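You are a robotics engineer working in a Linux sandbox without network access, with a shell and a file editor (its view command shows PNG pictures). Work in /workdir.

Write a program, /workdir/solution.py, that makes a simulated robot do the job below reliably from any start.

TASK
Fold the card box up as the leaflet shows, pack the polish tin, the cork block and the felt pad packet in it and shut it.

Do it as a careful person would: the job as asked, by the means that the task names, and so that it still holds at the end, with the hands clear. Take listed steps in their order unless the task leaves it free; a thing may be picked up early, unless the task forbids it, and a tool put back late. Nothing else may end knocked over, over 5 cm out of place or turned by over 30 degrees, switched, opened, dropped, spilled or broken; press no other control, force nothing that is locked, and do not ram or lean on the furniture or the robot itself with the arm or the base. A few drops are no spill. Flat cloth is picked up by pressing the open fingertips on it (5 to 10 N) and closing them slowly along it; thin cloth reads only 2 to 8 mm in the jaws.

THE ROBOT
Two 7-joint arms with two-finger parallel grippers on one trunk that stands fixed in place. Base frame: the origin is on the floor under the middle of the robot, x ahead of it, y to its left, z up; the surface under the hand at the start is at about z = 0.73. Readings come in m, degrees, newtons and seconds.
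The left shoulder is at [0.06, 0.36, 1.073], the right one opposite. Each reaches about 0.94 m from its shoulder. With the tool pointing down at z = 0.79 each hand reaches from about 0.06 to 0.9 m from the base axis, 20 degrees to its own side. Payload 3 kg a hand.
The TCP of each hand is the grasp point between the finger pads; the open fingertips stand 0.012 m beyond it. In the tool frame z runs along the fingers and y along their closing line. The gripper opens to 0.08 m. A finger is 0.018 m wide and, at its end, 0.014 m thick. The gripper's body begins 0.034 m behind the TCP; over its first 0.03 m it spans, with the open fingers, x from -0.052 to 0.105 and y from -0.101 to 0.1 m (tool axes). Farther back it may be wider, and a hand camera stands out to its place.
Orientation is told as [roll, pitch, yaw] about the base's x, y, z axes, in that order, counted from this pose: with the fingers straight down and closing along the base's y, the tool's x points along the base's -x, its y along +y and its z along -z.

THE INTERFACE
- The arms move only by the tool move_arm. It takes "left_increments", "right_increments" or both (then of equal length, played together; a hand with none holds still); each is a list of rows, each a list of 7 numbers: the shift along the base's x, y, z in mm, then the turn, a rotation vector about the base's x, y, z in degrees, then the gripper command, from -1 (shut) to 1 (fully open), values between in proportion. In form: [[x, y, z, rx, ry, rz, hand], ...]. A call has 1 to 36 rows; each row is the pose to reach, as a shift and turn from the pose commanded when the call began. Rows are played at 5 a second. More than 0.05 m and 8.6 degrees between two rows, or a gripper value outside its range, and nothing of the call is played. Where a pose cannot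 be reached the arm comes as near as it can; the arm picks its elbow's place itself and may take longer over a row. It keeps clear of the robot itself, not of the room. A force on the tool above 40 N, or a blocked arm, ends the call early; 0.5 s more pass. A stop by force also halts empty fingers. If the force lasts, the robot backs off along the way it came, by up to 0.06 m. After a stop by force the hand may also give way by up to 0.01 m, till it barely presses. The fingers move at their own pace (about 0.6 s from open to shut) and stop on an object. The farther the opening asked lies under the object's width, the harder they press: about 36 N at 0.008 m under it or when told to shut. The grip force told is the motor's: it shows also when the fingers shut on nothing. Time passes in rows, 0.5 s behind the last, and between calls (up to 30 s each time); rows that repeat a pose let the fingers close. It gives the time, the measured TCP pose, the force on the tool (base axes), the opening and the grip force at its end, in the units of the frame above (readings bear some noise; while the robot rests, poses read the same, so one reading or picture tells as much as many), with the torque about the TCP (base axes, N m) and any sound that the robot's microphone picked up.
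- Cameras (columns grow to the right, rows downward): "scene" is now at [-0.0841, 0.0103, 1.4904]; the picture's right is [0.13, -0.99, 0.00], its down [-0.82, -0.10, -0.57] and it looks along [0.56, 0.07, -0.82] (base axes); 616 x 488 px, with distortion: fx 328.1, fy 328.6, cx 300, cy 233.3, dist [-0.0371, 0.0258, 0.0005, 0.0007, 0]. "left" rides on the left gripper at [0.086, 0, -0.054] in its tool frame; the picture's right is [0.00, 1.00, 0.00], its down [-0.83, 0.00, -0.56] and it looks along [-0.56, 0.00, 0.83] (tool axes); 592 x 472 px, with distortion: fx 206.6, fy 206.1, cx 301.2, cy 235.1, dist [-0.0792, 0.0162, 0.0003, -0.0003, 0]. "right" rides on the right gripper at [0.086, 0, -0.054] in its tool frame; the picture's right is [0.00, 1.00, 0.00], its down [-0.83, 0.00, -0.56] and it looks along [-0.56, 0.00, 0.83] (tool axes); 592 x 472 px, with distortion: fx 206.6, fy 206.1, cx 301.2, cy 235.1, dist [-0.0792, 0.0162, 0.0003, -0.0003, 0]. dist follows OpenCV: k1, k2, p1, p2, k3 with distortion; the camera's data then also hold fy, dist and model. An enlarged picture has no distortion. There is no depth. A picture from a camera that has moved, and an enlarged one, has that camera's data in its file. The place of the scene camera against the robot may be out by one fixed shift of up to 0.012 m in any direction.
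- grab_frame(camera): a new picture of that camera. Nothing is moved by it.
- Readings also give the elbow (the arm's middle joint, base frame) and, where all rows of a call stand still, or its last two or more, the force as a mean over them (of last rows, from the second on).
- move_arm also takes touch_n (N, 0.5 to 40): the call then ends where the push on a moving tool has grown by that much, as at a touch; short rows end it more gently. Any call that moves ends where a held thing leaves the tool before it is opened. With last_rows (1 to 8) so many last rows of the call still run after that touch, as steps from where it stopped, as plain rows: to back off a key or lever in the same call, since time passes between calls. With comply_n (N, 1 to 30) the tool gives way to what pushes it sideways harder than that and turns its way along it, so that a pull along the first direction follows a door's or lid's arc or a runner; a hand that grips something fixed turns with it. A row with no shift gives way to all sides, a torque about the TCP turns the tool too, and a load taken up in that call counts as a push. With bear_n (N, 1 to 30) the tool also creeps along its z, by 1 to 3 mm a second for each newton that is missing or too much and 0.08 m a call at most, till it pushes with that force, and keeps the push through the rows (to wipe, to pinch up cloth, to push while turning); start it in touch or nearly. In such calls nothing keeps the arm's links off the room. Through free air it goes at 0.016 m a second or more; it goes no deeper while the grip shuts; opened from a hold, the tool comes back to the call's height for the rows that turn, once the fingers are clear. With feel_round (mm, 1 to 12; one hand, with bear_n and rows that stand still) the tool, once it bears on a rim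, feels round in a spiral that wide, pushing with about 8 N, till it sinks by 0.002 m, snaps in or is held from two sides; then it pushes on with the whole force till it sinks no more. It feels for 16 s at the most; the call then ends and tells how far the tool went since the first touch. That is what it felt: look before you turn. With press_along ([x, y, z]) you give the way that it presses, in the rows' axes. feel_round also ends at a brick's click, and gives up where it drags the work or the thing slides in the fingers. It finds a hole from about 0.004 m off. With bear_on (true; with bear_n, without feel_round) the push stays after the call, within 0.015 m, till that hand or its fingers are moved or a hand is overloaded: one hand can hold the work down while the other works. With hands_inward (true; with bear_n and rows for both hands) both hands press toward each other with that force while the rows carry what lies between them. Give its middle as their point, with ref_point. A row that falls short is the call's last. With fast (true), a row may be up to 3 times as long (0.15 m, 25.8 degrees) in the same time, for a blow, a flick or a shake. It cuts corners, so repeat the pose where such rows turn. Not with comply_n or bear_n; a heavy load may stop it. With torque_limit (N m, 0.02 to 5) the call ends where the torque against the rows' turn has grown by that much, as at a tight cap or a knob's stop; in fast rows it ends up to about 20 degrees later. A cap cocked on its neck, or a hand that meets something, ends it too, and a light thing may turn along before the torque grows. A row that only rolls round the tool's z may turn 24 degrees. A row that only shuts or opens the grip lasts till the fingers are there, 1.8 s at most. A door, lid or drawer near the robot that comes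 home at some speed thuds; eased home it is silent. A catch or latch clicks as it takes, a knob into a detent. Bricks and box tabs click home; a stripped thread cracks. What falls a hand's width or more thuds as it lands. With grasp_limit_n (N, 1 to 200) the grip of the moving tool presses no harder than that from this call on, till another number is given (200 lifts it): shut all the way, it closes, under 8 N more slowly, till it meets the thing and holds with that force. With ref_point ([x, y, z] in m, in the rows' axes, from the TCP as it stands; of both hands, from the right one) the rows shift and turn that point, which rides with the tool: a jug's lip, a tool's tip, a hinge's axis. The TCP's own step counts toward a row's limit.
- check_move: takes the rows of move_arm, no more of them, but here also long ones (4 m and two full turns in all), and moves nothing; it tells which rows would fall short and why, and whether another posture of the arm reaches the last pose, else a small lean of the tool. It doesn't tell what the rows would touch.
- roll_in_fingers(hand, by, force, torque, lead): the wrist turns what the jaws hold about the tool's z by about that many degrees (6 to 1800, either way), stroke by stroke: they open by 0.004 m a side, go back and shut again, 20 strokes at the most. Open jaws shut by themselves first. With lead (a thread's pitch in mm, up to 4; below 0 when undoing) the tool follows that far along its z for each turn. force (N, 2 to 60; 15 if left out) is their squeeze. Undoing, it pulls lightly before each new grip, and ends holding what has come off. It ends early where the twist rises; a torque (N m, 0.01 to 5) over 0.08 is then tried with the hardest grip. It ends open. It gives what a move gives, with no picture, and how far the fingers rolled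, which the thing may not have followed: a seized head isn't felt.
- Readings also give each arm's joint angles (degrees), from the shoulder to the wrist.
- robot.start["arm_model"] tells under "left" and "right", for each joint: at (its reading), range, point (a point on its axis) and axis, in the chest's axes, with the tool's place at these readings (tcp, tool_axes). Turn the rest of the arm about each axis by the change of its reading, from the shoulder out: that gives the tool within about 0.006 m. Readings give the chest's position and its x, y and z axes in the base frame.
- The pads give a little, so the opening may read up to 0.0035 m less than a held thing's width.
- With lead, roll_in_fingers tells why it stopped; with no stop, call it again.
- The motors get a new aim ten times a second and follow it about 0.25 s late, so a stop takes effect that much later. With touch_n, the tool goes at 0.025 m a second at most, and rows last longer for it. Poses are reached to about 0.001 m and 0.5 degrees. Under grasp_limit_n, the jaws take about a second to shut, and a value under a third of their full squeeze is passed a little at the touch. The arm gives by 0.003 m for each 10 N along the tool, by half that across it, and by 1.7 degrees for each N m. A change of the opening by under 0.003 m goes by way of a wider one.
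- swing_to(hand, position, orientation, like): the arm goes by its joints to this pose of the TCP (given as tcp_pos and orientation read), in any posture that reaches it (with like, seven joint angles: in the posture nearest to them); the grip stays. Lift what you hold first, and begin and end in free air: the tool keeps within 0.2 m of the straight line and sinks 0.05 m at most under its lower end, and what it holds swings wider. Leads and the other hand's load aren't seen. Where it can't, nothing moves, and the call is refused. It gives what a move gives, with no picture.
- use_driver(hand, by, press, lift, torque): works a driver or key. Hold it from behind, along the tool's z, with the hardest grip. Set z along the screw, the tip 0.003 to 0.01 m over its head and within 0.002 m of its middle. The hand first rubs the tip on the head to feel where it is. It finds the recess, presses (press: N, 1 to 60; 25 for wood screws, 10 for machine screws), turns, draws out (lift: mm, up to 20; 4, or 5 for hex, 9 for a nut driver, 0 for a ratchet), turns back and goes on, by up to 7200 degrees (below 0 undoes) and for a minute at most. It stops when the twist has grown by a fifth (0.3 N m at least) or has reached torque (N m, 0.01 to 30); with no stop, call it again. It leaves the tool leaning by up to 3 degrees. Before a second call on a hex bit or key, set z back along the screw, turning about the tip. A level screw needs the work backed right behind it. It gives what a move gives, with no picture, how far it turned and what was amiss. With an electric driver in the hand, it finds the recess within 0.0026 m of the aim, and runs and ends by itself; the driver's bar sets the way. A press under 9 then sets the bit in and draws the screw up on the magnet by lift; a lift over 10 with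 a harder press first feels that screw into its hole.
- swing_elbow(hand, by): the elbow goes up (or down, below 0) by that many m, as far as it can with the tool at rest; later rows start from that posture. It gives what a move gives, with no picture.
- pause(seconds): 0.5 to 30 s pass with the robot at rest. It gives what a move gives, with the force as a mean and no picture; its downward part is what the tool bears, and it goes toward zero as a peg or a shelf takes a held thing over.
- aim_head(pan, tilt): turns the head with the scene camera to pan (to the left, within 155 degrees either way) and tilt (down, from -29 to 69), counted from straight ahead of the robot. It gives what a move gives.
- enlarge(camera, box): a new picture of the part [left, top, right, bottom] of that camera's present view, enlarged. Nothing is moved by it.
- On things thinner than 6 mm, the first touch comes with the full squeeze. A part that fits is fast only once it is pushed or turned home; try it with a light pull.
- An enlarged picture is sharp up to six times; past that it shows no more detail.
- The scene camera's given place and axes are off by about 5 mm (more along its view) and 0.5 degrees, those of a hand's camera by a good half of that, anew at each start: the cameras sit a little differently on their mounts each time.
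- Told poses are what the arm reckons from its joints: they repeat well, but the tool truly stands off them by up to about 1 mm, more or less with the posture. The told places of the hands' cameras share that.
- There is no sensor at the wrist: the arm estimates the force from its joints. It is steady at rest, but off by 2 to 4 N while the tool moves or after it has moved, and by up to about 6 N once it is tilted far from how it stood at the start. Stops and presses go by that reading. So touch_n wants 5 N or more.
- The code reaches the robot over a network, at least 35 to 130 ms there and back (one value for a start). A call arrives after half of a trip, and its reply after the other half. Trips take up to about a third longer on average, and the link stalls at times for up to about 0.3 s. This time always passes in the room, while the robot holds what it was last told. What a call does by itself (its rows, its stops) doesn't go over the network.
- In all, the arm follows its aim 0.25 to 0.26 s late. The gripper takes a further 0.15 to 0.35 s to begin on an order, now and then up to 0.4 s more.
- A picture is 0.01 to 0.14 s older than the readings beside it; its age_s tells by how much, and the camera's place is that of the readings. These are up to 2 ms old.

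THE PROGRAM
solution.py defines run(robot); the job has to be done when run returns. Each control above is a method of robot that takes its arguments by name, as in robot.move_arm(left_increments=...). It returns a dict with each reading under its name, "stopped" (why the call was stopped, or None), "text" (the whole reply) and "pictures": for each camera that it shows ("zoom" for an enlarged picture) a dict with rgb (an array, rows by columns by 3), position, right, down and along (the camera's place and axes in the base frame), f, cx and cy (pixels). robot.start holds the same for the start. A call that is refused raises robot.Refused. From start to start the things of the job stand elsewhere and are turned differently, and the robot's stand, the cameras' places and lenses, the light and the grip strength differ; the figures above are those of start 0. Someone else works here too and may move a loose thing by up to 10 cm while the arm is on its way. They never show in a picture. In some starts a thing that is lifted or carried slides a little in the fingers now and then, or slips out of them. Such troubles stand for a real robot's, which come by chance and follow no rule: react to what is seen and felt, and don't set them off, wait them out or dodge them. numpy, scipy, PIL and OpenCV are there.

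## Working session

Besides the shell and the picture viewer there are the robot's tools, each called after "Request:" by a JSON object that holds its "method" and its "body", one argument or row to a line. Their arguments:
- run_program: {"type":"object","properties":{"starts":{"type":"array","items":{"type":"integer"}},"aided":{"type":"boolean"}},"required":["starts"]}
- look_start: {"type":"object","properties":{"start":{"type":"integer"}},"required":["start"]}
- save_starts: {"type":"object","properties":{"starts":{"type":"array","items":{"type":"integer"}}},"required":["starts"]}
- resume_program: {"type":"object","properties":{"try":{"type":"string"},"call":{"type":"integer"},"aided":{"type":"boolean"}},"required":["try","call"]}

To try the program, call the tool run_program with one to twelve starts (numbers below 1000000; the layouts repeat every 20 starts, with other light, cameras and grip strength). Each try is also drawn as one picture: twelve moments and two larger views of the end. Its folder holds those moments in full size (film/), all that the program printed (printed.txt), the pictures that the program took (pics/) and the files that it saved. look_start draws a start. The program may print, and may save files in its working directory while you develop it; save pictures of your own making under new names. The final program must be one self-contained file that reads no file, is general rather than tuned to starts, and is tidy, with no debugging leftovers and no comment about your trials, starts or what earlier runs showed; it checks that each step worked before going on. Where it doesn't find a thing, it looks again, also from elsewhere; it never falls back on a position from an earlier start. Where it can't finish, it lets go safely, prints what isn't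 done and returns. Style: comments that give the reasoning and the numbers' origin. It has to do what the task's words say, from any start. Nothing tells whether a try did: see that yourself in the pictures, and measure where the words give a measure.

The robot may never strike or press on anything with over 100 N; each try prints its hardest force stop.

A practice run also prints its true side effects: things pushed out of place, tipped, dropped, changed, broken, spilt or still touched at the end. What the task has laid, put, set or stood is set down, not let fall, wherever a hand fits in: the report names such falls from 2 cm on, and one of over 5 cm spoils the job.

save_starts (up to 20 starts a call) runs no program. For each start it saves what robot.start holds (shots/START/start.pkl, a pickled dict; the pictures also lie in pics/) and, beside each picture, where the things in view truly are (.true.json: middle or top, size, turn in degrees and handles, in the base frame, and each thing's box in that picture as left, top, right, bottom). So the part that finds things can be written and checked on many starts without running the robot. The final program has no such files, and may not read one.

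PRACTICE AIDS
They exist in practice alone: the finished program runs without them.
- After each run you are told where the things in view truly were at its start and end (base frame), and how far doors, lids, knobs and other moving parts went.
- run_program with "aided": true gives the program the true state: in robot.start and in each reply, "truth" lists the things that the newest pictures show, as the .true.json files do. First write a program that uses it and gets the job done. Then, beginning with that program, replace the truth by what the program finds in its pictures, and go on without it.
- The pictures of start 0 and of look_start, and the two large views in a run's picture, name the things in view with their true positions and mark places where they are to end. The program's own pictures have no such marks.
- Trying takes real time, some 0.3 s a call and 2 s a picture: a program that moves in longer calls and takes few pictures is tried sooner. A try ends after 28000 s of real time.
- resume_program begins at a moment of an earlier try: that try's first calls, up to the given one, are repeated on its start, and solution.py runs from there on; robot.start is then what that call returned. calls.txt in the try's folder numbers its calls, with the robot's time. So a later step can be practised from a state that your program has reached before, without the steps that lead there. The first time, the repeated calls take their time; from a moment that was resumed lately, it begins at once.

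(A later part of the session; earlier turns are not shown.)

```bash
cd /workdir; cat dev/p5.py
```

```text
# ---------------------------------------------------------------------------- folding

# A crease that is held for 4 s keeps about 58 % of its angle, so it is folded well past its aim.
SET_TIME = 4
ENDS = {'far': 1, 'near': -1}    # the sign of u


def hold(hand, tool, point, load):
    """Press the shut fingers on point, so that the force on them is load."""
    hand.go((on_tips(tool, point + 40 * Z), tool, 0), (on_tips(tool, point + 6 * Z), tool))
    hand.tare()
    hand.go((on_tips(tool, point - load[2] / STIFFNESS[2] * Z), tool), step=3)
    hand.bear(load)
    if hand.force[2] < load[2] / 2:
        raise Trouble('there is nothing under the holding hand')


def let_go(hand, height=130):
    hand.shift(15 * Z, step=8)
    hand.rise(height)


def finger_side(lean, v, z, up=0, u=0):
    """The hand at the lid's end, leaning outward; its fingers' inner side, up from the tip, at v, z."""
    tool = attitude(-90, lean)
    return vec(u, v, z) - tool @ vec(-9, 0, TIP - up), tool, 0


def on_lid(wall, lid, reach, out=0.0):
    """v, z of the lid, reach from its crease and out from its middle, at these two crease angles."""
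    total = wall + lid
    return (vec(WALL_V + WALL_HEIGHT * cos(wall), CARD / 2 + WALL_HEIGHT * sin(wall))
            + reach * vec(cos(total), sin(total)) + out * vec(sin(total), -cos(total)))


class Flap:
    """A panel that lies on the table and is folded by one shut hand while the other holds.

    x counts outward from the crease at origin; inward is the way that the hand pushes.
    """

    def __init__(self, hand, tool, origin, inward, length):
        self.hand, self.tool, self.origin, self.inward, self.length = hand, tool, origin, inward, length

    def at(self, x, z):
        return on_tips(self.tool, self.origin - self.inward * x + z * Z, self.inward), self.tool, 0

    def edge(self, angle, press, under):
        """The finger against the panel's free edge, press mm into it and under mm below it."""
        return self.at(self.length * cos(angle) + CARD / 2 * sin(angle) - press, self.length * sin(angle) - under)

    def face(self, angle, radius, press):
        out = CARD / 2 - press
        return self.at(radius * cos(angle) + out * sin(angle), CARD / 2 + radius * sin(angle) - out * cos(angle))

    def lift(self, push=10, second=None):
        """Raise the edge by friction until the panel stays up far enough for a finger to get under.

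        The edge slips off the finger's end near 20 degrees, so this takes two strokes.
        """
        hand, length, low = self.hand, self.length, 0.8
        hand.go(self.at(length + 8, 50), self.at(length + 8, 8), self.at(length + 8, 3),
                self.at(length + 7, low), self.at(length + 4, low))
        hand.tare()
        x = length - 5
        for _ in range(5):
            hand.go(self.at(x, low), step=3)
            force = -hand.force @ self.inward
            if force > push - 1.5:
                break
            x -= min(4, (push - force) / 2)
        else:
            raise Trouble('the edge was not felt')
        felt = (self.at(0, 0)[0] - hand.position) @ self.inward + 0.2 * force    # it gives 0.2 mm/N
        self.origin, press = self.origin - self.inward * (felt - length), felt - x
        hand.go(*[self.edge(angle, press + more, 0) for angle, more in
                  ((8, 1), (16, 2), (23, 3), *[(30, 3)] * 8)], step=15)
        hand.go(self.at(length + 8, 0.45 * length), self.at(length + 8, 6), self.at(length + 8, low))
        stroke = second(press) if second else [
            self.edge(angle, share * press, under) for angle, share, under in
            ((10, 1, 2), (18, 1, 4), (26, 1, 5), (34, 0.9, 6), (43, 0.7, 6), (52, 0.6, 6))]
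        hand.go(*[self.at(length - x, low) for x in (-2, 3, press, press)], *stroke, step=12)

    def push_over(self, radius, peak, press=0):
        """From under the raised edge, push the panel round to peak, and aim press mm deeper."""
        hand = self.hand
        hand.go(self.at(self.length + 8, 22), self.at(self.length + 8, 4), self.at(self.length + 3, 3),
                *[self.edge(angle, 3, 9 + max(0, angle - 40) / 20) for angle in (18, *range(30, 81, 10))],
                *[self.face(angle, radius, 2) for angle in (*range(90, peak, 10), peak)], step=10)
        if press:
            hand.shift(1.5 * self.inward - press * Z, step=3)
        hand.bot.wait(SET_TIME)
        hand.go(*[self.face(angle, radius, -3) for angle in (140, 120, 100, 80)],
                self.at(25, radius), self.at(25, 62), self.at(-25, 85), step=15)


class Job(Workplace):
    """The leaflet's steps. Swivels are those that keep the two forearms farthest apart."""

    def step(self, what, act, check):
        """Act and check, up to three times; act is told how often it was tried before."""
        for tried in range(3):
            for part in (lambda: act(tried), check):
                try:
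                    if part():
                        return
                except Trouble as trouble:
                    print(f'{what}: {trouble}')
                    self.retreat()
        raise GiveUp(f'{what} did not work')

    def inspect(self, expected, back=None):
        """Look at the box with both cameras."""
        self.lookout(self.back, back)
        self.lookout(self.front)
        return self.look(self.bot.hands, expected)

    def hold_base(self, u, v, load):
        tool = attitude(0, 16)
        self.back.swing((on_tips(tool, vec(u, v, 130)), tool), 45)
        hold(self.back, tool, vec(u, v, CARD), load)

    def hold_rim(self, lean):
        tool = attitude(90, -lean)
        self.front.swing((on_tips(tool, vec(0, -110, 140)), tool), 45)
        hold(self.front, tool, vec(0, RIM_V, RIM_Z), 20 * Z)

    # ------------------------------------------------------------------------ 2: sides

    def side(self, end):
        name, sign = f'{end} side', ENDS[end]

        def act(tried):
            flap = Flap(self.front, attitude(90, -22), vec(sign * SIDE_U, -16, 0), -sign * U, 48.5)
            clear = (vec(0, -115, 135), flap.tool)
            self.front.swing(clear)
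            # A little preload against the push, or the arm's give lets the blank slide.
            self.hold_base(-sign * 15, 72, vec(-sign * 4, 0, 27))
            self.front.go((flap.at(56, 60)[0] - 20 * V, flap.tool))
            if self.box.angles[name] < 15:
                flap.lift()
                self.front.go(flap.at(56, 40))
            # Over the base the hand must keep away from the holder. The ears meet the card at 136
            # degrees and bend back; the last stretch takes 22 N, to which the arm gives way.
            flap.origin = flap.origin - 46 * V
            flap.push_over(38, 155, press=5.5 + 3 * tried)
            self.front.go(clear)
            let_go(self.back)

        self.step(f'Folding the {name}', act, lambda: self.inspect({name: 88})[name] > 83)

    # ------------------------------------------------------------------------ 3, 6: ears

    def ear(self, hand, tool, sign, way, peak):
        """Swing an ear in with a fingertip's corner; way is the sign of v at its end of the side."""
        corners = TIP_CORNERS @ tool.T

        def at(angle, z=25, off=0):
            along = vec(-sign * sin(angle), way * cos(angle), 0)
            push = vec(-sign * cos(angle), -way * sin(angle), 0)
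            ahead = corners @ push
            corner = np.average(corners, 0, np.exp((ahead - ahead.max()) / 1.5))
            corner += push * (ahead.max() - corner @ push)
            corner[2] = corners[:, 2].min()
            return vec(sign * SIDE_U, way * EAR_V, z) + 40 * along - (CARD / 2 + off) * push - corner, tool, 0

        # Pressing the sides down has bent the ears outward by up to 45 degrees.
        hand.go(at(-65, 60), at(-65), *[at(angle) for angle in (*range(-50, peak, 10), peak)])
        self.bot.wait(SET_TIME)
        hand.go(*[at(angle, off=2) for angle in (*range(peak, 55, -20), 55)], at(55, 60))

    def ears(self, which):
        names, way = [f'{end} {which} ear' for end in ENDS], -1 if which == 'front' else 1
        hand, tool = self.front if way < 0 else self.back, attitude(-90 * way, -10 if way < 0 else 18)

        def act(tried):
            hand.swing((vec(0, 170 * way, 150), tool), 0 if way < 0 else 20)
            if way < 0:
                self.hold_base(0, 75, 20 * Z)
            else:
                self.hold_rim(12)
            for name, sign in zip(names, ENDS.values()):
                if self.box.angles[name] < 65:
                    self.ear(hand, tool, sign, way, 150)
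            hand.go((vec(0, 170 * way, 150), tool))
            let_go(self.bot.other(hand))

        def check():
            angles = self.inspect(dict.fromkeys(names, 84))
            return min(angles[name] for name in names) >= 65

        self.step(f'Folding the {which} ears', act, check)

    # ------------------------------------------------------------------------ 4, 5: front wall

    def raise_front(self, tried):
        """The wall, its top and the inner wall rise as one strip, 101 long."""
        hand, flap = self.front, Flap(self.front, attitude(), vec(0, -WALL_V, 0), V, 101)

        def strip(angle, radius, lean, u=-28):
            tool = attitude(0, -lean)
            corners = TIP_CORNERS @ tool.T
            point = flap.origin + vec(u, -radius * cos(angle), radius * sin(angle))
            return point - corners[corners[:, 1] > 0].mean(0), tool, 0

        hand.swing(flap.at(120, 130), -20)
        self.hold_base(45, 60, vec(0, 3, 27))
        flap.lift(9, lambda press: [
            flap.edge(8, press + 1, 3), strip(16, 90, 7, 0), strip(26, 87, 14, 0), strip(38, 83, 22, -10),
            strip(50, 80, 30, -20), strip(65, 78, 30), strip(80, 78, 30), strip(92, 78, 30)])
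        self.bot.wait(3)
        hand.go(strip(70, 80, 30), strip(45, 85, 30), strip(30, 115, 30), step=20)
        hand.shift(vec(0, -20, 70))
        let_go(self.back)

    def roll_front(self, tried):
        """One open finger rolls the strip over the ears; then the jaws pinch its tabs to their slots."""
        hand, wide = self.front, 42

        def pad(inside, z, lean, opening=wide):
            """The end of the inner finger's pad, inside mm behind the front crease."""
            tool = attitude(0, -lean)
            return vec(-28, inside - WALL_V, z) - tool @ vec(0, opening / 2, TIP), tool, opening

        hand.swing(pad(-125, 130, 30), -20)
        self.hold_base(45, 60, vec(0, 3, 27))
        hand.go(*[pad(-125, 55, 30)] * 3, pad(-105, 55, 30))
        hand.go(pad(-60, 60, 30), pad(-35, 72, 30), pad(-12, 78, 30), step=12)
        hand.go(pad(5, 78, 30), pad(20, 74, 30), pad(31, 66, 30), pad(35, 56, 30), pad(38, 44, 20),
                pad(40, 34, 10), step=6)
        # The outer finger now backs the wall, and the palm needs the holder's room.
        let_go(self.back, 100)
        self.back.shift(vec(0, 120, 50))
        hand.go(pad(40.5, 27, 0), pad(40.5, 6, 0), step=6)
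        # Leaning inward brings the squeeze to the inner wall's foot, where the tabs are.
        hand.go(*[pad(30, 5, -8, 30)] * 4, *[pad(20, 4.5, -18, 26)] * 4)
        hand.go(*[(*pad(12, 4.5, -18, 18)[:2], 0)] * 15)
        hand.go(*[(*pad(8.3, 6, 0, 9.8)[:2], 0)] * 3)
        self.pinched = hand.width
        hand.grip(24)
        hand.rise(80)
        hand.grip(0)
        hold(hand, attitude(), vec(0, RIM_V, RIM_Z), 23 * Z)    # the tabs click home
        self.bot.wait(2)
        let_go(hand)

    def front_wall(self):
        locked = {'front wall': 90, 'wall top': 90, 'inner wall': 90}

        def is_locked():
            # Two layers with an ear between them are 9.8 thick; a tab off its slot makes it 18.
            angles = self.inspect(locked)
            return self.pinched < 13 and angles['front wall'] > 80 and angles['wall top'] > 60

        self.pinched = OPEN
        self.step('Raising the front wall', self.raise_front,
                  lambda: self.inspect({'front wall': 40})['front wall'] > 20)
        self.step('Rolling in the inner wall', self.roll_front, is_locked)
        self.set_box(self.box.changed(locked))

    # ------------------------------------------------------------------------ 7: back wall

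    def raise_back(self, tried):
        """Pulling the rim tips the tray and lifts the lid's end, so that a finger gets under it."""
        hand = self.back
        self.hold_rim(0)
        hand.swing(finger_side(30, 365, 120), -25)
        flat = self.box.angles['back wall'] < 8
        if flat:
            self.front.shift(-12 * V, step=3)
        hand.go(finger_side(30, 365, 34), finger_side(30, 327, 34), step=15)
        if flat:
            self.front.shift(12 * V, step=3)
        # The lid gives a little too, so the wall is upright when the finger is at 103 degrees.
        arc = [finger_side(36 if angle < 20 else 40, WALL_V + radius * cos(angle), radius * sin(angle))
               for angle, radius in ((15, 236), (25, 232), (35, 228), (50, 224), (60, 223), (70, 223),
                                     (80, 223), (90, 223), (97, 222), (103, 221))]
        hand.go(*arc, step=20)
        hand.go(*arc[-2:0:-1])
        hand.shift(60 * V, vec(0, 60, 80))
        let_go(self.front)

    def back_wall(self):
        self.step('Raising the back wall', self.raise_back,
                  lambda: self.inspect({'back wall': 25, 'lid': 0}, 280)['back wall'] > 14)

    # ------------------------------------------------------------------------ 8: wings and flap

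    def press_lid(self):
        """Lay the lid flat, which rocks the tray back. Returns the poses by which to let it rise."""
        hand, wall, lid = self.front, self.box.angles['back wall'], self.box.angles['lid']

        def pose(rocked):
            slope = wall + lid - rocked
            tool = attitude(90, -12 - max(0, slope - 20) / 2)
            corners = TIP_CORNERS @ tool.T
            touching = corners[np.argsort(corners @ vec(0, -sin(slope), cos(slope)))[:2]].mean(0)
            v, z = on_lid(max(0, wall - rocked), min(lid, slope), 50, -CARD / 2)
            return vec(0, v, z) - touching, tool, 0

        self.back.swing((vec(0, 360, HIGH), attitude(-90, 20)), -20)
        hand.swing((vec(0, 60, 190), pose(-15)[1]), 45)
        hand.go(pose(-15))
        hand.tare()
        hand.go(*[pose(rocked) for rocked in np.linspace(0, wall + lid, 8)], step=12)
        hand.shift(-9 * Z, step=3)
        hand.bear(25 * Z)
        self.set_box(Box(self.box.frame.moved(0, 8 * self.box.frame.mirror, 0),
                         self.box.angles | {'base': wall + lid, 'back wall': 0, 'lid': 0}))
        return [pose(rocked) for rocked in np.linspace(wall + lid, -10, 8)]

    def look_at_lid(self, expected):
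        self.back.rise(110)
        self.back.swing((vec(0, 300, 160), attitude(-90)), -20)
        return self.look([self.back], expected)

    def wing(self, end):
        name, sign = f'{end} wing', ENDS[end]
        flap = Flap(self.back, attitude(-90, 28), vec(sign * WING_U, 278, 0), -sign * U, 40)
        self.front.bear(vec(-sign * 4, 0, 25))
        self.back.swing((flap.at(-30, 110)[0] + 30 * V, flap.tool), -20)
        self.back.go(flap.at(48, 60))
        if self.box.angles[name] < 15:
            flap.lift()
        flap.push_over(30, 172)
        self.back.shift(vec(0, 30, 20))

    def lid_flap(self):
        hand, flap = self.back, Flap(self.back, attitude(-90), vec(25, FLAP_V, 0), -V, 39.5)

        def face(angle, lean):
            return finger_side(lean, flap.origin[1] + 30 * cos(angle), CARD / 2 + 30 * sin(angle), u=25)

        self.front.bear(vec(0, -3, 25))
        hand.swing(flap.at(50, 110), -20)
        if self.box.angles['flap'] < 15:
            flap.lift(8)
        hand.go(flap.at(48, 20), flap.at(48, 3))
        hand.go(flap.at(42, 3), *[flap.edge(angle, 3, 9) for angle in (18, 30, 40)],
                face(45, 5), face(60, 12), face(75, 20), *[face(angle, 25) for angle in range(90, 151, 15)], step=10)
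        self.bot.wait(SET_TIME)
        hand.go(*[face(angle, 25) for angle in (130, 110, 90, 70)])
        hand.shift(vec(0, 40, 60))

    def lid_rims(self):
        # A wing that stands under 90 degrees comes down on the side's top, not inside it.
        least = {'far wing': 91, 'near wing': 91, 'flap': 75}
        usual = {'far wing': 98, 'near wing': 98, 'flap': 86}

        def act(tried):
            start = self.box.frame
            way_up = self.press_lid()
            self.look_at_lid({'base': self.box.angles['base']})
            for name in least:
                for _ in range(2):
                    if self.box.angles[name] < least[name]:
                        self.lid_flap() if name == 'flap' else self.wing(name.split()[0])
                        self.look_at_lid({name: usual[name]})
            self.back.shift(vec(0, 90, 40))
            self.front.frame = start
            self.front.go(*way_up, (vec(0, 0, 190), way_up[-1][1]), step=15)

        def check():
            self.set_box(self.box.changed({'base': 0}))
            angles = self.inspect({'back wall': 22, 'lid': 0}, 280)
            return all(angles[name] >= least[name] - 3 for name in least)

        self.step('Folding the wings and the flap', act, check)

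    # ------------------------------------------------------------------------ packing

    def is_packed(self, thing):
        """On the floor of the box, where the wings and the flap come down past it."""
        u, v, _ = self.box.frame.from_base(thing.points()).T
        return abs(u).max() < 77 and v.min() > -76 and v.max() < 88

    def free_spot(self, thing):
        """Its own spot, unless something that has slipped lies there."""
        others = [self.box.frame.from_base(other.points())[:, :2] for other in self.things
                  if other is not thing and self.in_tray(other)]
        half = thing.size[:2] / 2

        def merit(spot):
            # The fingers stand 18 off the thing at its height, and 30 at the rim's.
            room = min(75 - abs(spot[0]) - half[0], spot[1] - half[1] + 55, 68 - spot[1] - half[1])
            for points in others:
                for size in (half, vec(9, half[1] + 16)):
                    room = min(room, (abs(points - spot) - size).max(1).min())
            return min(room, 4) - 0.02 * np.linalg.norm(spot - thing.spot)

        return max((thing.spot + (u, v) for u in range(-90, 91, 3) for v in range(-75, 76, 3)), key=merit)

    def pack(self, thing):
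        def routes(hand):
            frame, (u, v) = self.box.frame, self.free_spot(thing)
            start = frame.from_base(thing.frame.origin)
            # From the lid's end, round the open lid on the far side, where there is table below.
            ways = [[(u, v)], [(160, start[1]), (160, v), (u, v)]]
            return [[Frame(*frame.to_base(vec(*stop, 0))[:2], frame.yaw) for stop in way] for way in ways]

        self.move_thing(thing, lambda: self.is_packed(thing), routes, CARD)

    # ------------------------------------------------------------------------ 9: shut

    def shut(self, tried):
        hand, holder = self.back, self.front
        rest = min(25, self.box.angles['back wall'] + self.box.angles['lid'])

        def creases(slope):
            wall = min(90, rest + 0.83 * (slope - rest))    # the back wall takes most of the bend
            return wall, slope - wall

        def under(slope):
            return finger_side(36, *on_lid(*creases(slope), 173, CARD / 2), up=26)

        def push(slope):
            tool, normal = attitude(-90, 36), vec(0, -sin(slope), cos(slope))
            point = vec(0, *on_lid(*creases(slope), np.interp(slope, [120, 150], [152, 140]), CARD / 2))
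            return point - tool @ (TIP * Z) - normal * 9 * abs(tool[:, 0] @ normal), tool, 0

        def tuck(v, z):
            tool = attitude(90, -38)
            return vec(0, v, z) - tool @ vec(-9, 0, TIP), tool, 0

        self.hold_rim(38)
        position, tool, _ = under(min(13, rest - 9))
        hand.swing((position + vec(0, 45, 90), tool), -20)
        hand.go((position + 25 * V, tool, 0), (position, tool))
        hand.tare()
        hand.go(*map(under, (20, 30, 40, 50)), *map(push, range(60, 121, 10)), step=20)
        hand.go(*map(push, (126, 132, 138, 145, 153)), step=10)
        # The wings are in and steady the box. The flap would land on the rim, so it is tucked in.
        holder.go(tuck(-74, 68), tuck(-105, 80), tuck(-105, 88), step=10)
        hand.go(push(157), push(160), step=8)
        holder.go(tuck(-88, 88), tuck(-73, 88), step=5)
        self.bot.move({hand: [push(163), push(166), push(169)],
                       holder: [tuck(-74, 80), tuck(-75, 72), tuck(-76, 66)]}, step=5)
        holder.go(tuck(-85, 68), tuck(-150, 100), step=10)
        for slope in (173, 176, 178, 180, 182, 184):
            hand.go(push(slope), step=5)
            if hand.force[2] > 13:
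                break
        self.bot.wait(SET_TIME + 1)
        hand.shift(20 * Z, step=3)
        hand.shift(vec(0, 100, 100))

    def is_shut(self):
        self.bot.wait(3)
        angles = self.inspect({'back wall': 88, 'lid': 92}, 130)
        return angles['back wall'] > 80 and angles['back wall'] + angles['lid'] > 174

    # ------------------------------------------------------------------------ the whole job

    def stages(self):
        return [('finding everything', self.survey),
                ('making room', self.make_room),
                *[(f'the {end} side', lambda end=end: self.side(end)) for end in ENDS],
                ('the front ears', lambda: self.ears('front')),
                ('the front wall', self.front_wall),
                ('the back ears', lambda: self.ears('back')),
                ('the back wall', self.back_wall),
                ('the wings and the flap', self.lid_rims),
                *[(f'packing the {thing.name}', lambda thing=thing: self.pack(thing)) for thing in self.things],
                ('looking at the packed box', lambda: self.inspect({}, 280)),
                ('shutting the lid', lambda: self.step('Shutting the lid', self.shut, self.is_shut))]


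def run(robot):
    job = Job(robot)
    stages = job.stages()
    for number, (_, stage) in enumerate(stages):
        try:
            stage()
        except (GiveUp, Trouble) as reason:
            job.retreat()
            print(f'Stopped: {reason}. Not done: {", ".join(name for name, _ in stages[number:])}.')
            return
    print('The box is folded, packed and shut.')
```

```bash
cd /workdir; cat dev/p1.py
```

```text
"""Fold a flat card blank into a box, pack three things in it and shut it.

Lengths are in mm, angles in degrees and forces in N. Folding is written in the box's own
frame: the origin is on the table under the middle of the base, v points to the lid, u
across it away from the robot, z up. If the lid lies to the right, that frame is a mirror
image and the hands swap their parts.

Every step looks with the hand cameras, acts, looks again and is repeated if it did not take.
"""
import cv2
import numpy as np
from scipy.spatial import cKDTree
from scipy.spatial.transform import Rotation


class Trouble(Exception):
    """A move or a step went wrong; the step may be tried again."""


class GiveUp(Exception):
    """The job cannot be finished."""


# ---------------------------------------------------------------------------- geometry

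TABLE_Z = 730.0                  # as given; each hand feels its own exact figure later
U, V, Z = np.eye(3)
DOWN = np.diag([-1.0, 1, -1])    # the tool's axes at roll = pitch = yaw = 0


def sin(angle):
    return np.sin(np.radians(angle))


def cos(angle):
    return np.cos(np.radians(angle))


def vec(*numbers):
    return np.array(numbers, float)


def turn(rotation_vector):
    return cv2.Rodrigues(np.radians(np.asarray(rotation_vector, float)))[0]


def rotation_between(first, second):
    return Rotation.from_matrix(second @ first.T).as_rotvec(degrees=True)


def yaw_of(tool):
    return np.degrees(np.arctan2(-tool[0, 1], tool[1, 1]))


def attitude(yaw=0, lean=0):
    """Tool axes: turned about the vertical by yaw, then its top leaning toward +v."""
    return turn(-lean * U) @ turn(yaw * Z) @ DOWN


class Frame:
    """A frame on the table, with u turned by yaw from the base's x; mirror = -1 flips v."""

    def __init__(self, x=0, y=0, yaw=0, mirror=1):
        self.x, self.y, self.yaw, self.mirror = x, y, yaw, mirror
        self.origin = vec(x, y, TABLE_Z)
        self.flip = np.diag([1.0, mirror, 1])
        self.axes = turn(yaw * Z) @ self.flip

    def to_base(self, points):
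        return np.asarray(points) @ self.axes.T + self.origin

    def from_base(self, points):
        return (np.asarray(points) - self.origin) @ self.axes

    def moved(self, dx, dy, dyaw):
        return Frame(self.x + dx, self.y + dy, self.yaw + dyaw, self.mirror)


ROOM = Frame()


# ---------------------------------------------------------------------------- the robot

TIP = 12.3         # how far the fingertips stand beyond the TCP
TIP_CORNERS = np.array([[x, y, TIP] for x in (-9, 9) for y in (-14, 14)])    # fingers shut
STIFFNESS = vec(2.5, 2.5, 1.9)    # N/mm of a fingertip on card: the arm's give and the card's
OPEN = 80


def skin(xs, ys, zs, spacing=7):
    """Points on the faces of a block."""
    grid = np.stack(np.meshgrid(*[np.linspace(a, b, int((b - a) / spacing) + 2)
                                  for a, b in (xs, ys, zs)], indexing='ij'), -1)
    outside = np.ones(grid.shape[:3], bool)
    outside[1:-1, 1:-1, 1:-1] = False
    return grid[outside]


def hand_shape():
    """One finger and the rest of the hand as points in tool axes (given sizes and pictures)."""
    root = skin((-10.5, 10.5), (0, 26), (-36, -6))
    root[:, 1] *= np.interp(root[:, 2], [-24, -6], [1, 14 / 26])
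    palm = skin((-31, 31), (-102, 102), (-112, -36), 9)
    palm[:, 0] *= np.interp(palm[:, 2], [-112, -60, -36], [1, 0.9, 0.7])
    camera = skin((-16, 16), (-16, 16), (-16, 16)) @ turn(34 * V) + [88, 0, -68]
    wrist = [[47 * cos(a), 47 * sin(a), z] for a in range(0, 360, 15) for z in range(-300, -110, 15)]
    return (np.vstack([skin((-9, 9), (0, 14), (-6, TIP)), root]),
            np.vstack([palm, camera, wrist, skin((30, 80), (-6, 6), (-105, -75)),
                       skin((-52, -30), (-16, 16), (-86, -44))]))


FINGER, HAND_BODY = hand_shape()


def on_tips(tool, point, toward=None):
    """The TCP position that puts the shut fingers' lowest edge at point.

    Of that edge, the middle counts, or the foremost part in the direction toward.
    """
    corners = TIP_CORNERS @ tool.T
    lowest = corners[corners[:, 2] < corners[:, 2].min() + 1.5]
    spot = vec(*lowest.mean(0)[:2], corners[:, 2].min())
    if toward is not None:
        spot += toward * ((lowest @ toward).max() - spot @ toward)
    return point - spot


def hand_points(position, axes, opening):
    finger = FINGER + opening / 2 * V
    return np.vstack([finger, finger * [1, -1, 1], HAND_BODY]) @ axes.T + position


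class Arm:
    """Kinematics and rough shape of one arm, in the base frame."""

    def __init__(self, name, start):
        model = start['arm_model'][name]
        chest, axes = 1000 * np.array(start['chest position']), np.array(start['chest axes'])
        self.side = 1 if name == 'left' else -1
        self.rest, self.range = np.array(model['at']), np.array(model['range'])
        self.points = 1000 * np.array(model['point']) @ axes + chest
        self.axes = np.array(model['axis']) @ axes
        self.tcp = 1000 * np.array(model['tcp']) @ axes + chest
        self.tool = (np.array(model['tool_axes']) @ axes).T

    def forward(self, joints):
        """The tool's position and axes, and a point and the direction of each joint's axis."""
        rotation, shift, points, axes = np.eye(3), np.zeros(3), [], []
        for point, axis, change in zip(self.points, self.axes, joints - self.rest):
            points.append(rotation @ point + shift)
            axes.append(rotation @ axis)
            step = turn(axes[-1] * change)
            rotation, shift = step @ rotation, step @ (shift - points[-1]) + points[-1]
        return rotation @ self.tcp + shift, rotation @ self.tool, np.array(points), np.array(axes)

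    def solve(self, position, tool, swivel):
        """Elbow-up joint angles with the third joint at swivel, or None if there are none."""
        way = position - self.points[0]
        heading = -self.side * np.degrees(np.arctan2(way[1], way[0]))
        yaw = self.side * yaw_of(tool)
        joints = vec(heading - swivel, 30, swivel, 110, 0, 40, yaw + heading)
        free = [0, 1, 3, 4, 5, 6]
        for _ in range(40):
            tcp, now, points, axes = self.forward(joints)
            error = np.r_[(position - tcp) / 1000, np.radians(rotation_between(now, tool))]
            if abs(error).max() < 5e-4:
                middle = self.range[6].mean()
                joints[6] = (joints[6] - middle + 180) % 360 + middle - 180
                return joints if self.slack(joints) > 0 else None
            jacobian = np.vstack([np.cross(axes, tcp - points).T / 1000, axes.T])[:, free]
            step = np.linalg.solve(jacobian.T @ jacobian + 1e-4 * np.eye(6), jacobian.T @ error)
            joints[free] += np.degrees(step) * min(1, 0.3 / abs(step).max())
        return None

    def slack(self, joints):
        return min((joints - self.range[:, 0]).min(), (self.range[:, 1] - joints).min())

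    def balls(self, joints):
        """Rows of x, y, z, radius that cover the arm from the shoulder to the wrist."""
        _, tool, p, a = self.forward(joints)
        upper = a[2] * np.sign(a[2] @ (p[2] - p[1]))
        fore = a[4] * np.sign(a[4] @ (p[4] - p[3]))
        inner = -self.side * a[5]    # the forearm passes the wrist on its inner side
        links = [(p[1] - 60 * a[1], p[1] + 60 * a[1], 60),
                 (p[2] - 220 * upper, p[2] - 70 * upper, 60),
                 (p[3] - 60 * a[3], p[3] + 60 * a[3], 62),
                 (p[4] - 310 * fore, p[4] - 210 * fore, 60),
                 (p[4] - 200 * fore + 70 * inner, p[4] - 50 * fore + 85 * inner, 38),
                 (p[4] - 10 * inner, p[4] + 80 * inner, 52),
                 (p[6] - 160 * tool[:, 2], p[6] - 25 * tool[:, 2], 46)]
        return np.vstack([np.c_[np.linspace(one, other, 5), np.full(5, radius)]
                          for one, other, radius in links])


class Hand:
    """One hand. Poses are (position, tool axes[, opening]) in the frame it works in."""

    def __init__(self, bot, name):
        self.bot, self.name = bot, name
        self.arm = Arm(name, bot.robot.start)
        self.frame = ROOM
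        self.table_error = 0.0         # the height at which this hand feels the table
        self.mount = np.zeros(6)       # shift and turn of its camera from the told place
        self.card_colour = None        # the card as its camera shows it
        self.zero = np.zeros(3)        # the force reading in free air
        self.opening = min(OPEN, self.width)
        self.sync()

    def reading(self, name):
        return np.array(self.bot.reply[f'{self.name}_{name}'], float)

    @property
    def width(self):
        return 1000 * float(self.reading('grip_width'))

    @property
    def joints(self):
        return self.reading('joint angles')

    @property
    def force(self):
        return (self.reading('ft_force') - self.zero) @ self.frame.axes

    @property
    def position(self):
        return self.frame.from_base(self.measured()[0]) - self.table_error * Z

    @property
    def aim(self):
        """The commanded pose."""
        position, tool = self.target
        return (self.frame.from_base(position) - self.table_error * Z,
                self.frame.axes.T @ tool @ self.frame.flip)

    def measured(self):
        tool = Rotation.from_euler('xyz', self.reading('orientation'), degrees=True).as_matrix()
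        return 1000 * self.reading('tcp_pos'), tool @ DOWN

    def in_base(self, pose):
        return (self.frame.to_base(pose[0]) + self.table_error * Z,
                self.frame.axes @ pose[1] @ self.frame.flip)

    def points(self):
        return hand_points(*self.measured(), self.width)

    def sync(self):
        self.target = self.measured()

    def tare(self):
        """In free air: count forces, and further moves, from what is read now."""
        self.zero = self.reading('ft_force')
        self.sync()

    def go(self, *poses, **options):
        return self.bot.move({self: poses}, **options)

    def shift(self, *shifts, **options):
        position, tool = self.aim
        return self.go(*[(position + shift, tool) for shift in shifts], **options)

    def grip(self, opening, **options):
        """Five rows: the fingers take up to 0.75 s to begin and 0.6 s to travel."""
        return self.go(*[(*self.aim, opening)] * 5, **options)

    def rise(self, height, **options):
        position, tool = self.aim
        if position[2] < height - 1:
            self.go((vec(*position[:2], height), tool), **options)

    def swing(self, pose, swivel=0):
        """Go through free air by the joints, so that the posture is known at the end.

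        Rows let the elbow drift until the forearms meet or a joint runs out.
        """
        position, tool = self.in_base(pose)
        joints = self.arm.solve(position, tool, swivel)
        if joints is None:
            raise Trouble(f'the {self.name} hand cannot reach {position.round()}')
        orientation = Rotation.from_matrix(tool @ DOWN).as_euler('xyz', degrees=True)
        self.bot.call('swing_to', hand=self.name, position=(position / 1000).tolist(),
                      orientation=orientation.tolist(), like=joints.tolist())
        self.sync()
        if np.linalg.norm(self.target[0] - position) > 8:
            raise Trouble(f'the {self.name} arm stopped on its way: {self.bot.reply["stopped"]}')

    def feel_level(self, level, depth):
        """Touch down on a surface that should be at level, and note this hand's error of height."""
        self.tare()
        if not self.shift(-depth * Z, step=2, touch_n=6):
            sole = (TIP_CORNERS @ self.aim[1].T)[:, 2].min()
            self.table_error += self.position[2] + sole - level + 0.06 * self.force[2]

    def bear(self, load):
        """Correct the aim until the force on the tool is load."""
        for _ in range(3):
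            missing = load - self.force
            if abs(missing).max() < 2.5:
                break
            self.shift(np.clip(-missing / STIFFNESS, -6, 6), step=3)


class Bot:
    """The robot: turns paths into rows and keeps the newest readings."""

    def __init__(self, robot):
        self.robot, self.reply = robot, robot.start
        self.left, self.right = Hand(self, 'left'), Hand(self, 'right')
        self.hands = (self.left, self.right)

    def other(self, hand):
        return self.right if hand is self.left else self.left

    def call(self, control, **arguments):
        try:
            self.reply = getattr(self.robot, control)(**arguments)
        except self.robot.Refused as refusal:
            raise Trouble(f'{control} was refused: {refusal}') from None
        return self.reply

    def wait(self, seconds):
        self.call('pause', seconds=seconds)

    def move(self, paths, step=30, **options):
        """Take the hands through their poses together, by at most step mm and 7 degrees a row.

        Returns False if a touch that was asked for ended the move.
        """
        rows = {hand: [(*hand.target, hand.opening)] for hand in paths}
        for poses in zip(*paths.values()):
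            legs = []
            for hand, pose in zip(paths, poses):
                start, tool, opening = rows[hand][-1]
                end, end_tool = hand.in_base(pose)
                legs.append((start, end - start, tool, rotation_between(tool, end_tool),
                             pose[2] if len(pose) > 2 else opening))
            count = max(max(np.linalg.norm(leg[1]) / step, np.linalg.norm(leg[3]) / 7) for leg in legs)
            count = max(1, int(np.ceil(count - 1e-6)))
            for hand, (start, shift, tool, rotation, opening) in zip(paths, legs):
                rows[hand] += [(start + part * shift, turn(part * rotation) @ tool, opening)
                               for part in np.arange(1, count + 1) / count]
        self.keep_hands_apart(rows)
        for first in range(1, len(rows[next(iter(rows))]), 36):
            if not self.play({hand: rows[hand][first:first + 36] for hand in rows}, options):
                return False
        return True

    def play(self, rows, options):
        increments = {f'{hand.name}_increments': [
            [*(position - hand.target[0]).tolist(), *rotation_between(hand.target[1], tool).tolist(),
             float(opening / 40 - 1)] for position, tool, opening in rows[hand]] for hand in rows}
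        reply = self.call('move_arm', **increments, **options)
        short = 'out of reach' in reply['text']
        for hand in rows:
            hand.target, hand.opening = rows[hand][-1][:2], rows[hand][-1][2]
        # A stop ends the other hand's push too.
        for hand in self.hands if reply['stopped'] else rows if short else ():
            hand.sync()
        if short or (reply['stopped'] and 'touch_n' not in options):
            raise Trouble(reply['stopped'] or 'a pose was out of reach')
        return not reply['stopped']

    def keep_hands_apart(self, rows):
        """The robot keeps its arms apart by itself, but not the hands."""
        count = len(rows[next(iter(rows))])
        for row in range(count - 1, 0, -2):
            one, other = [hand_points(*rows[hand][row]) if hand in rows else hand.points()
                          for hand in self.hands]
            if cKDTree(one).query(other, distance_upper_bound=5)[0].min() < 3:
                raise Trouble('the hands would meet')
```

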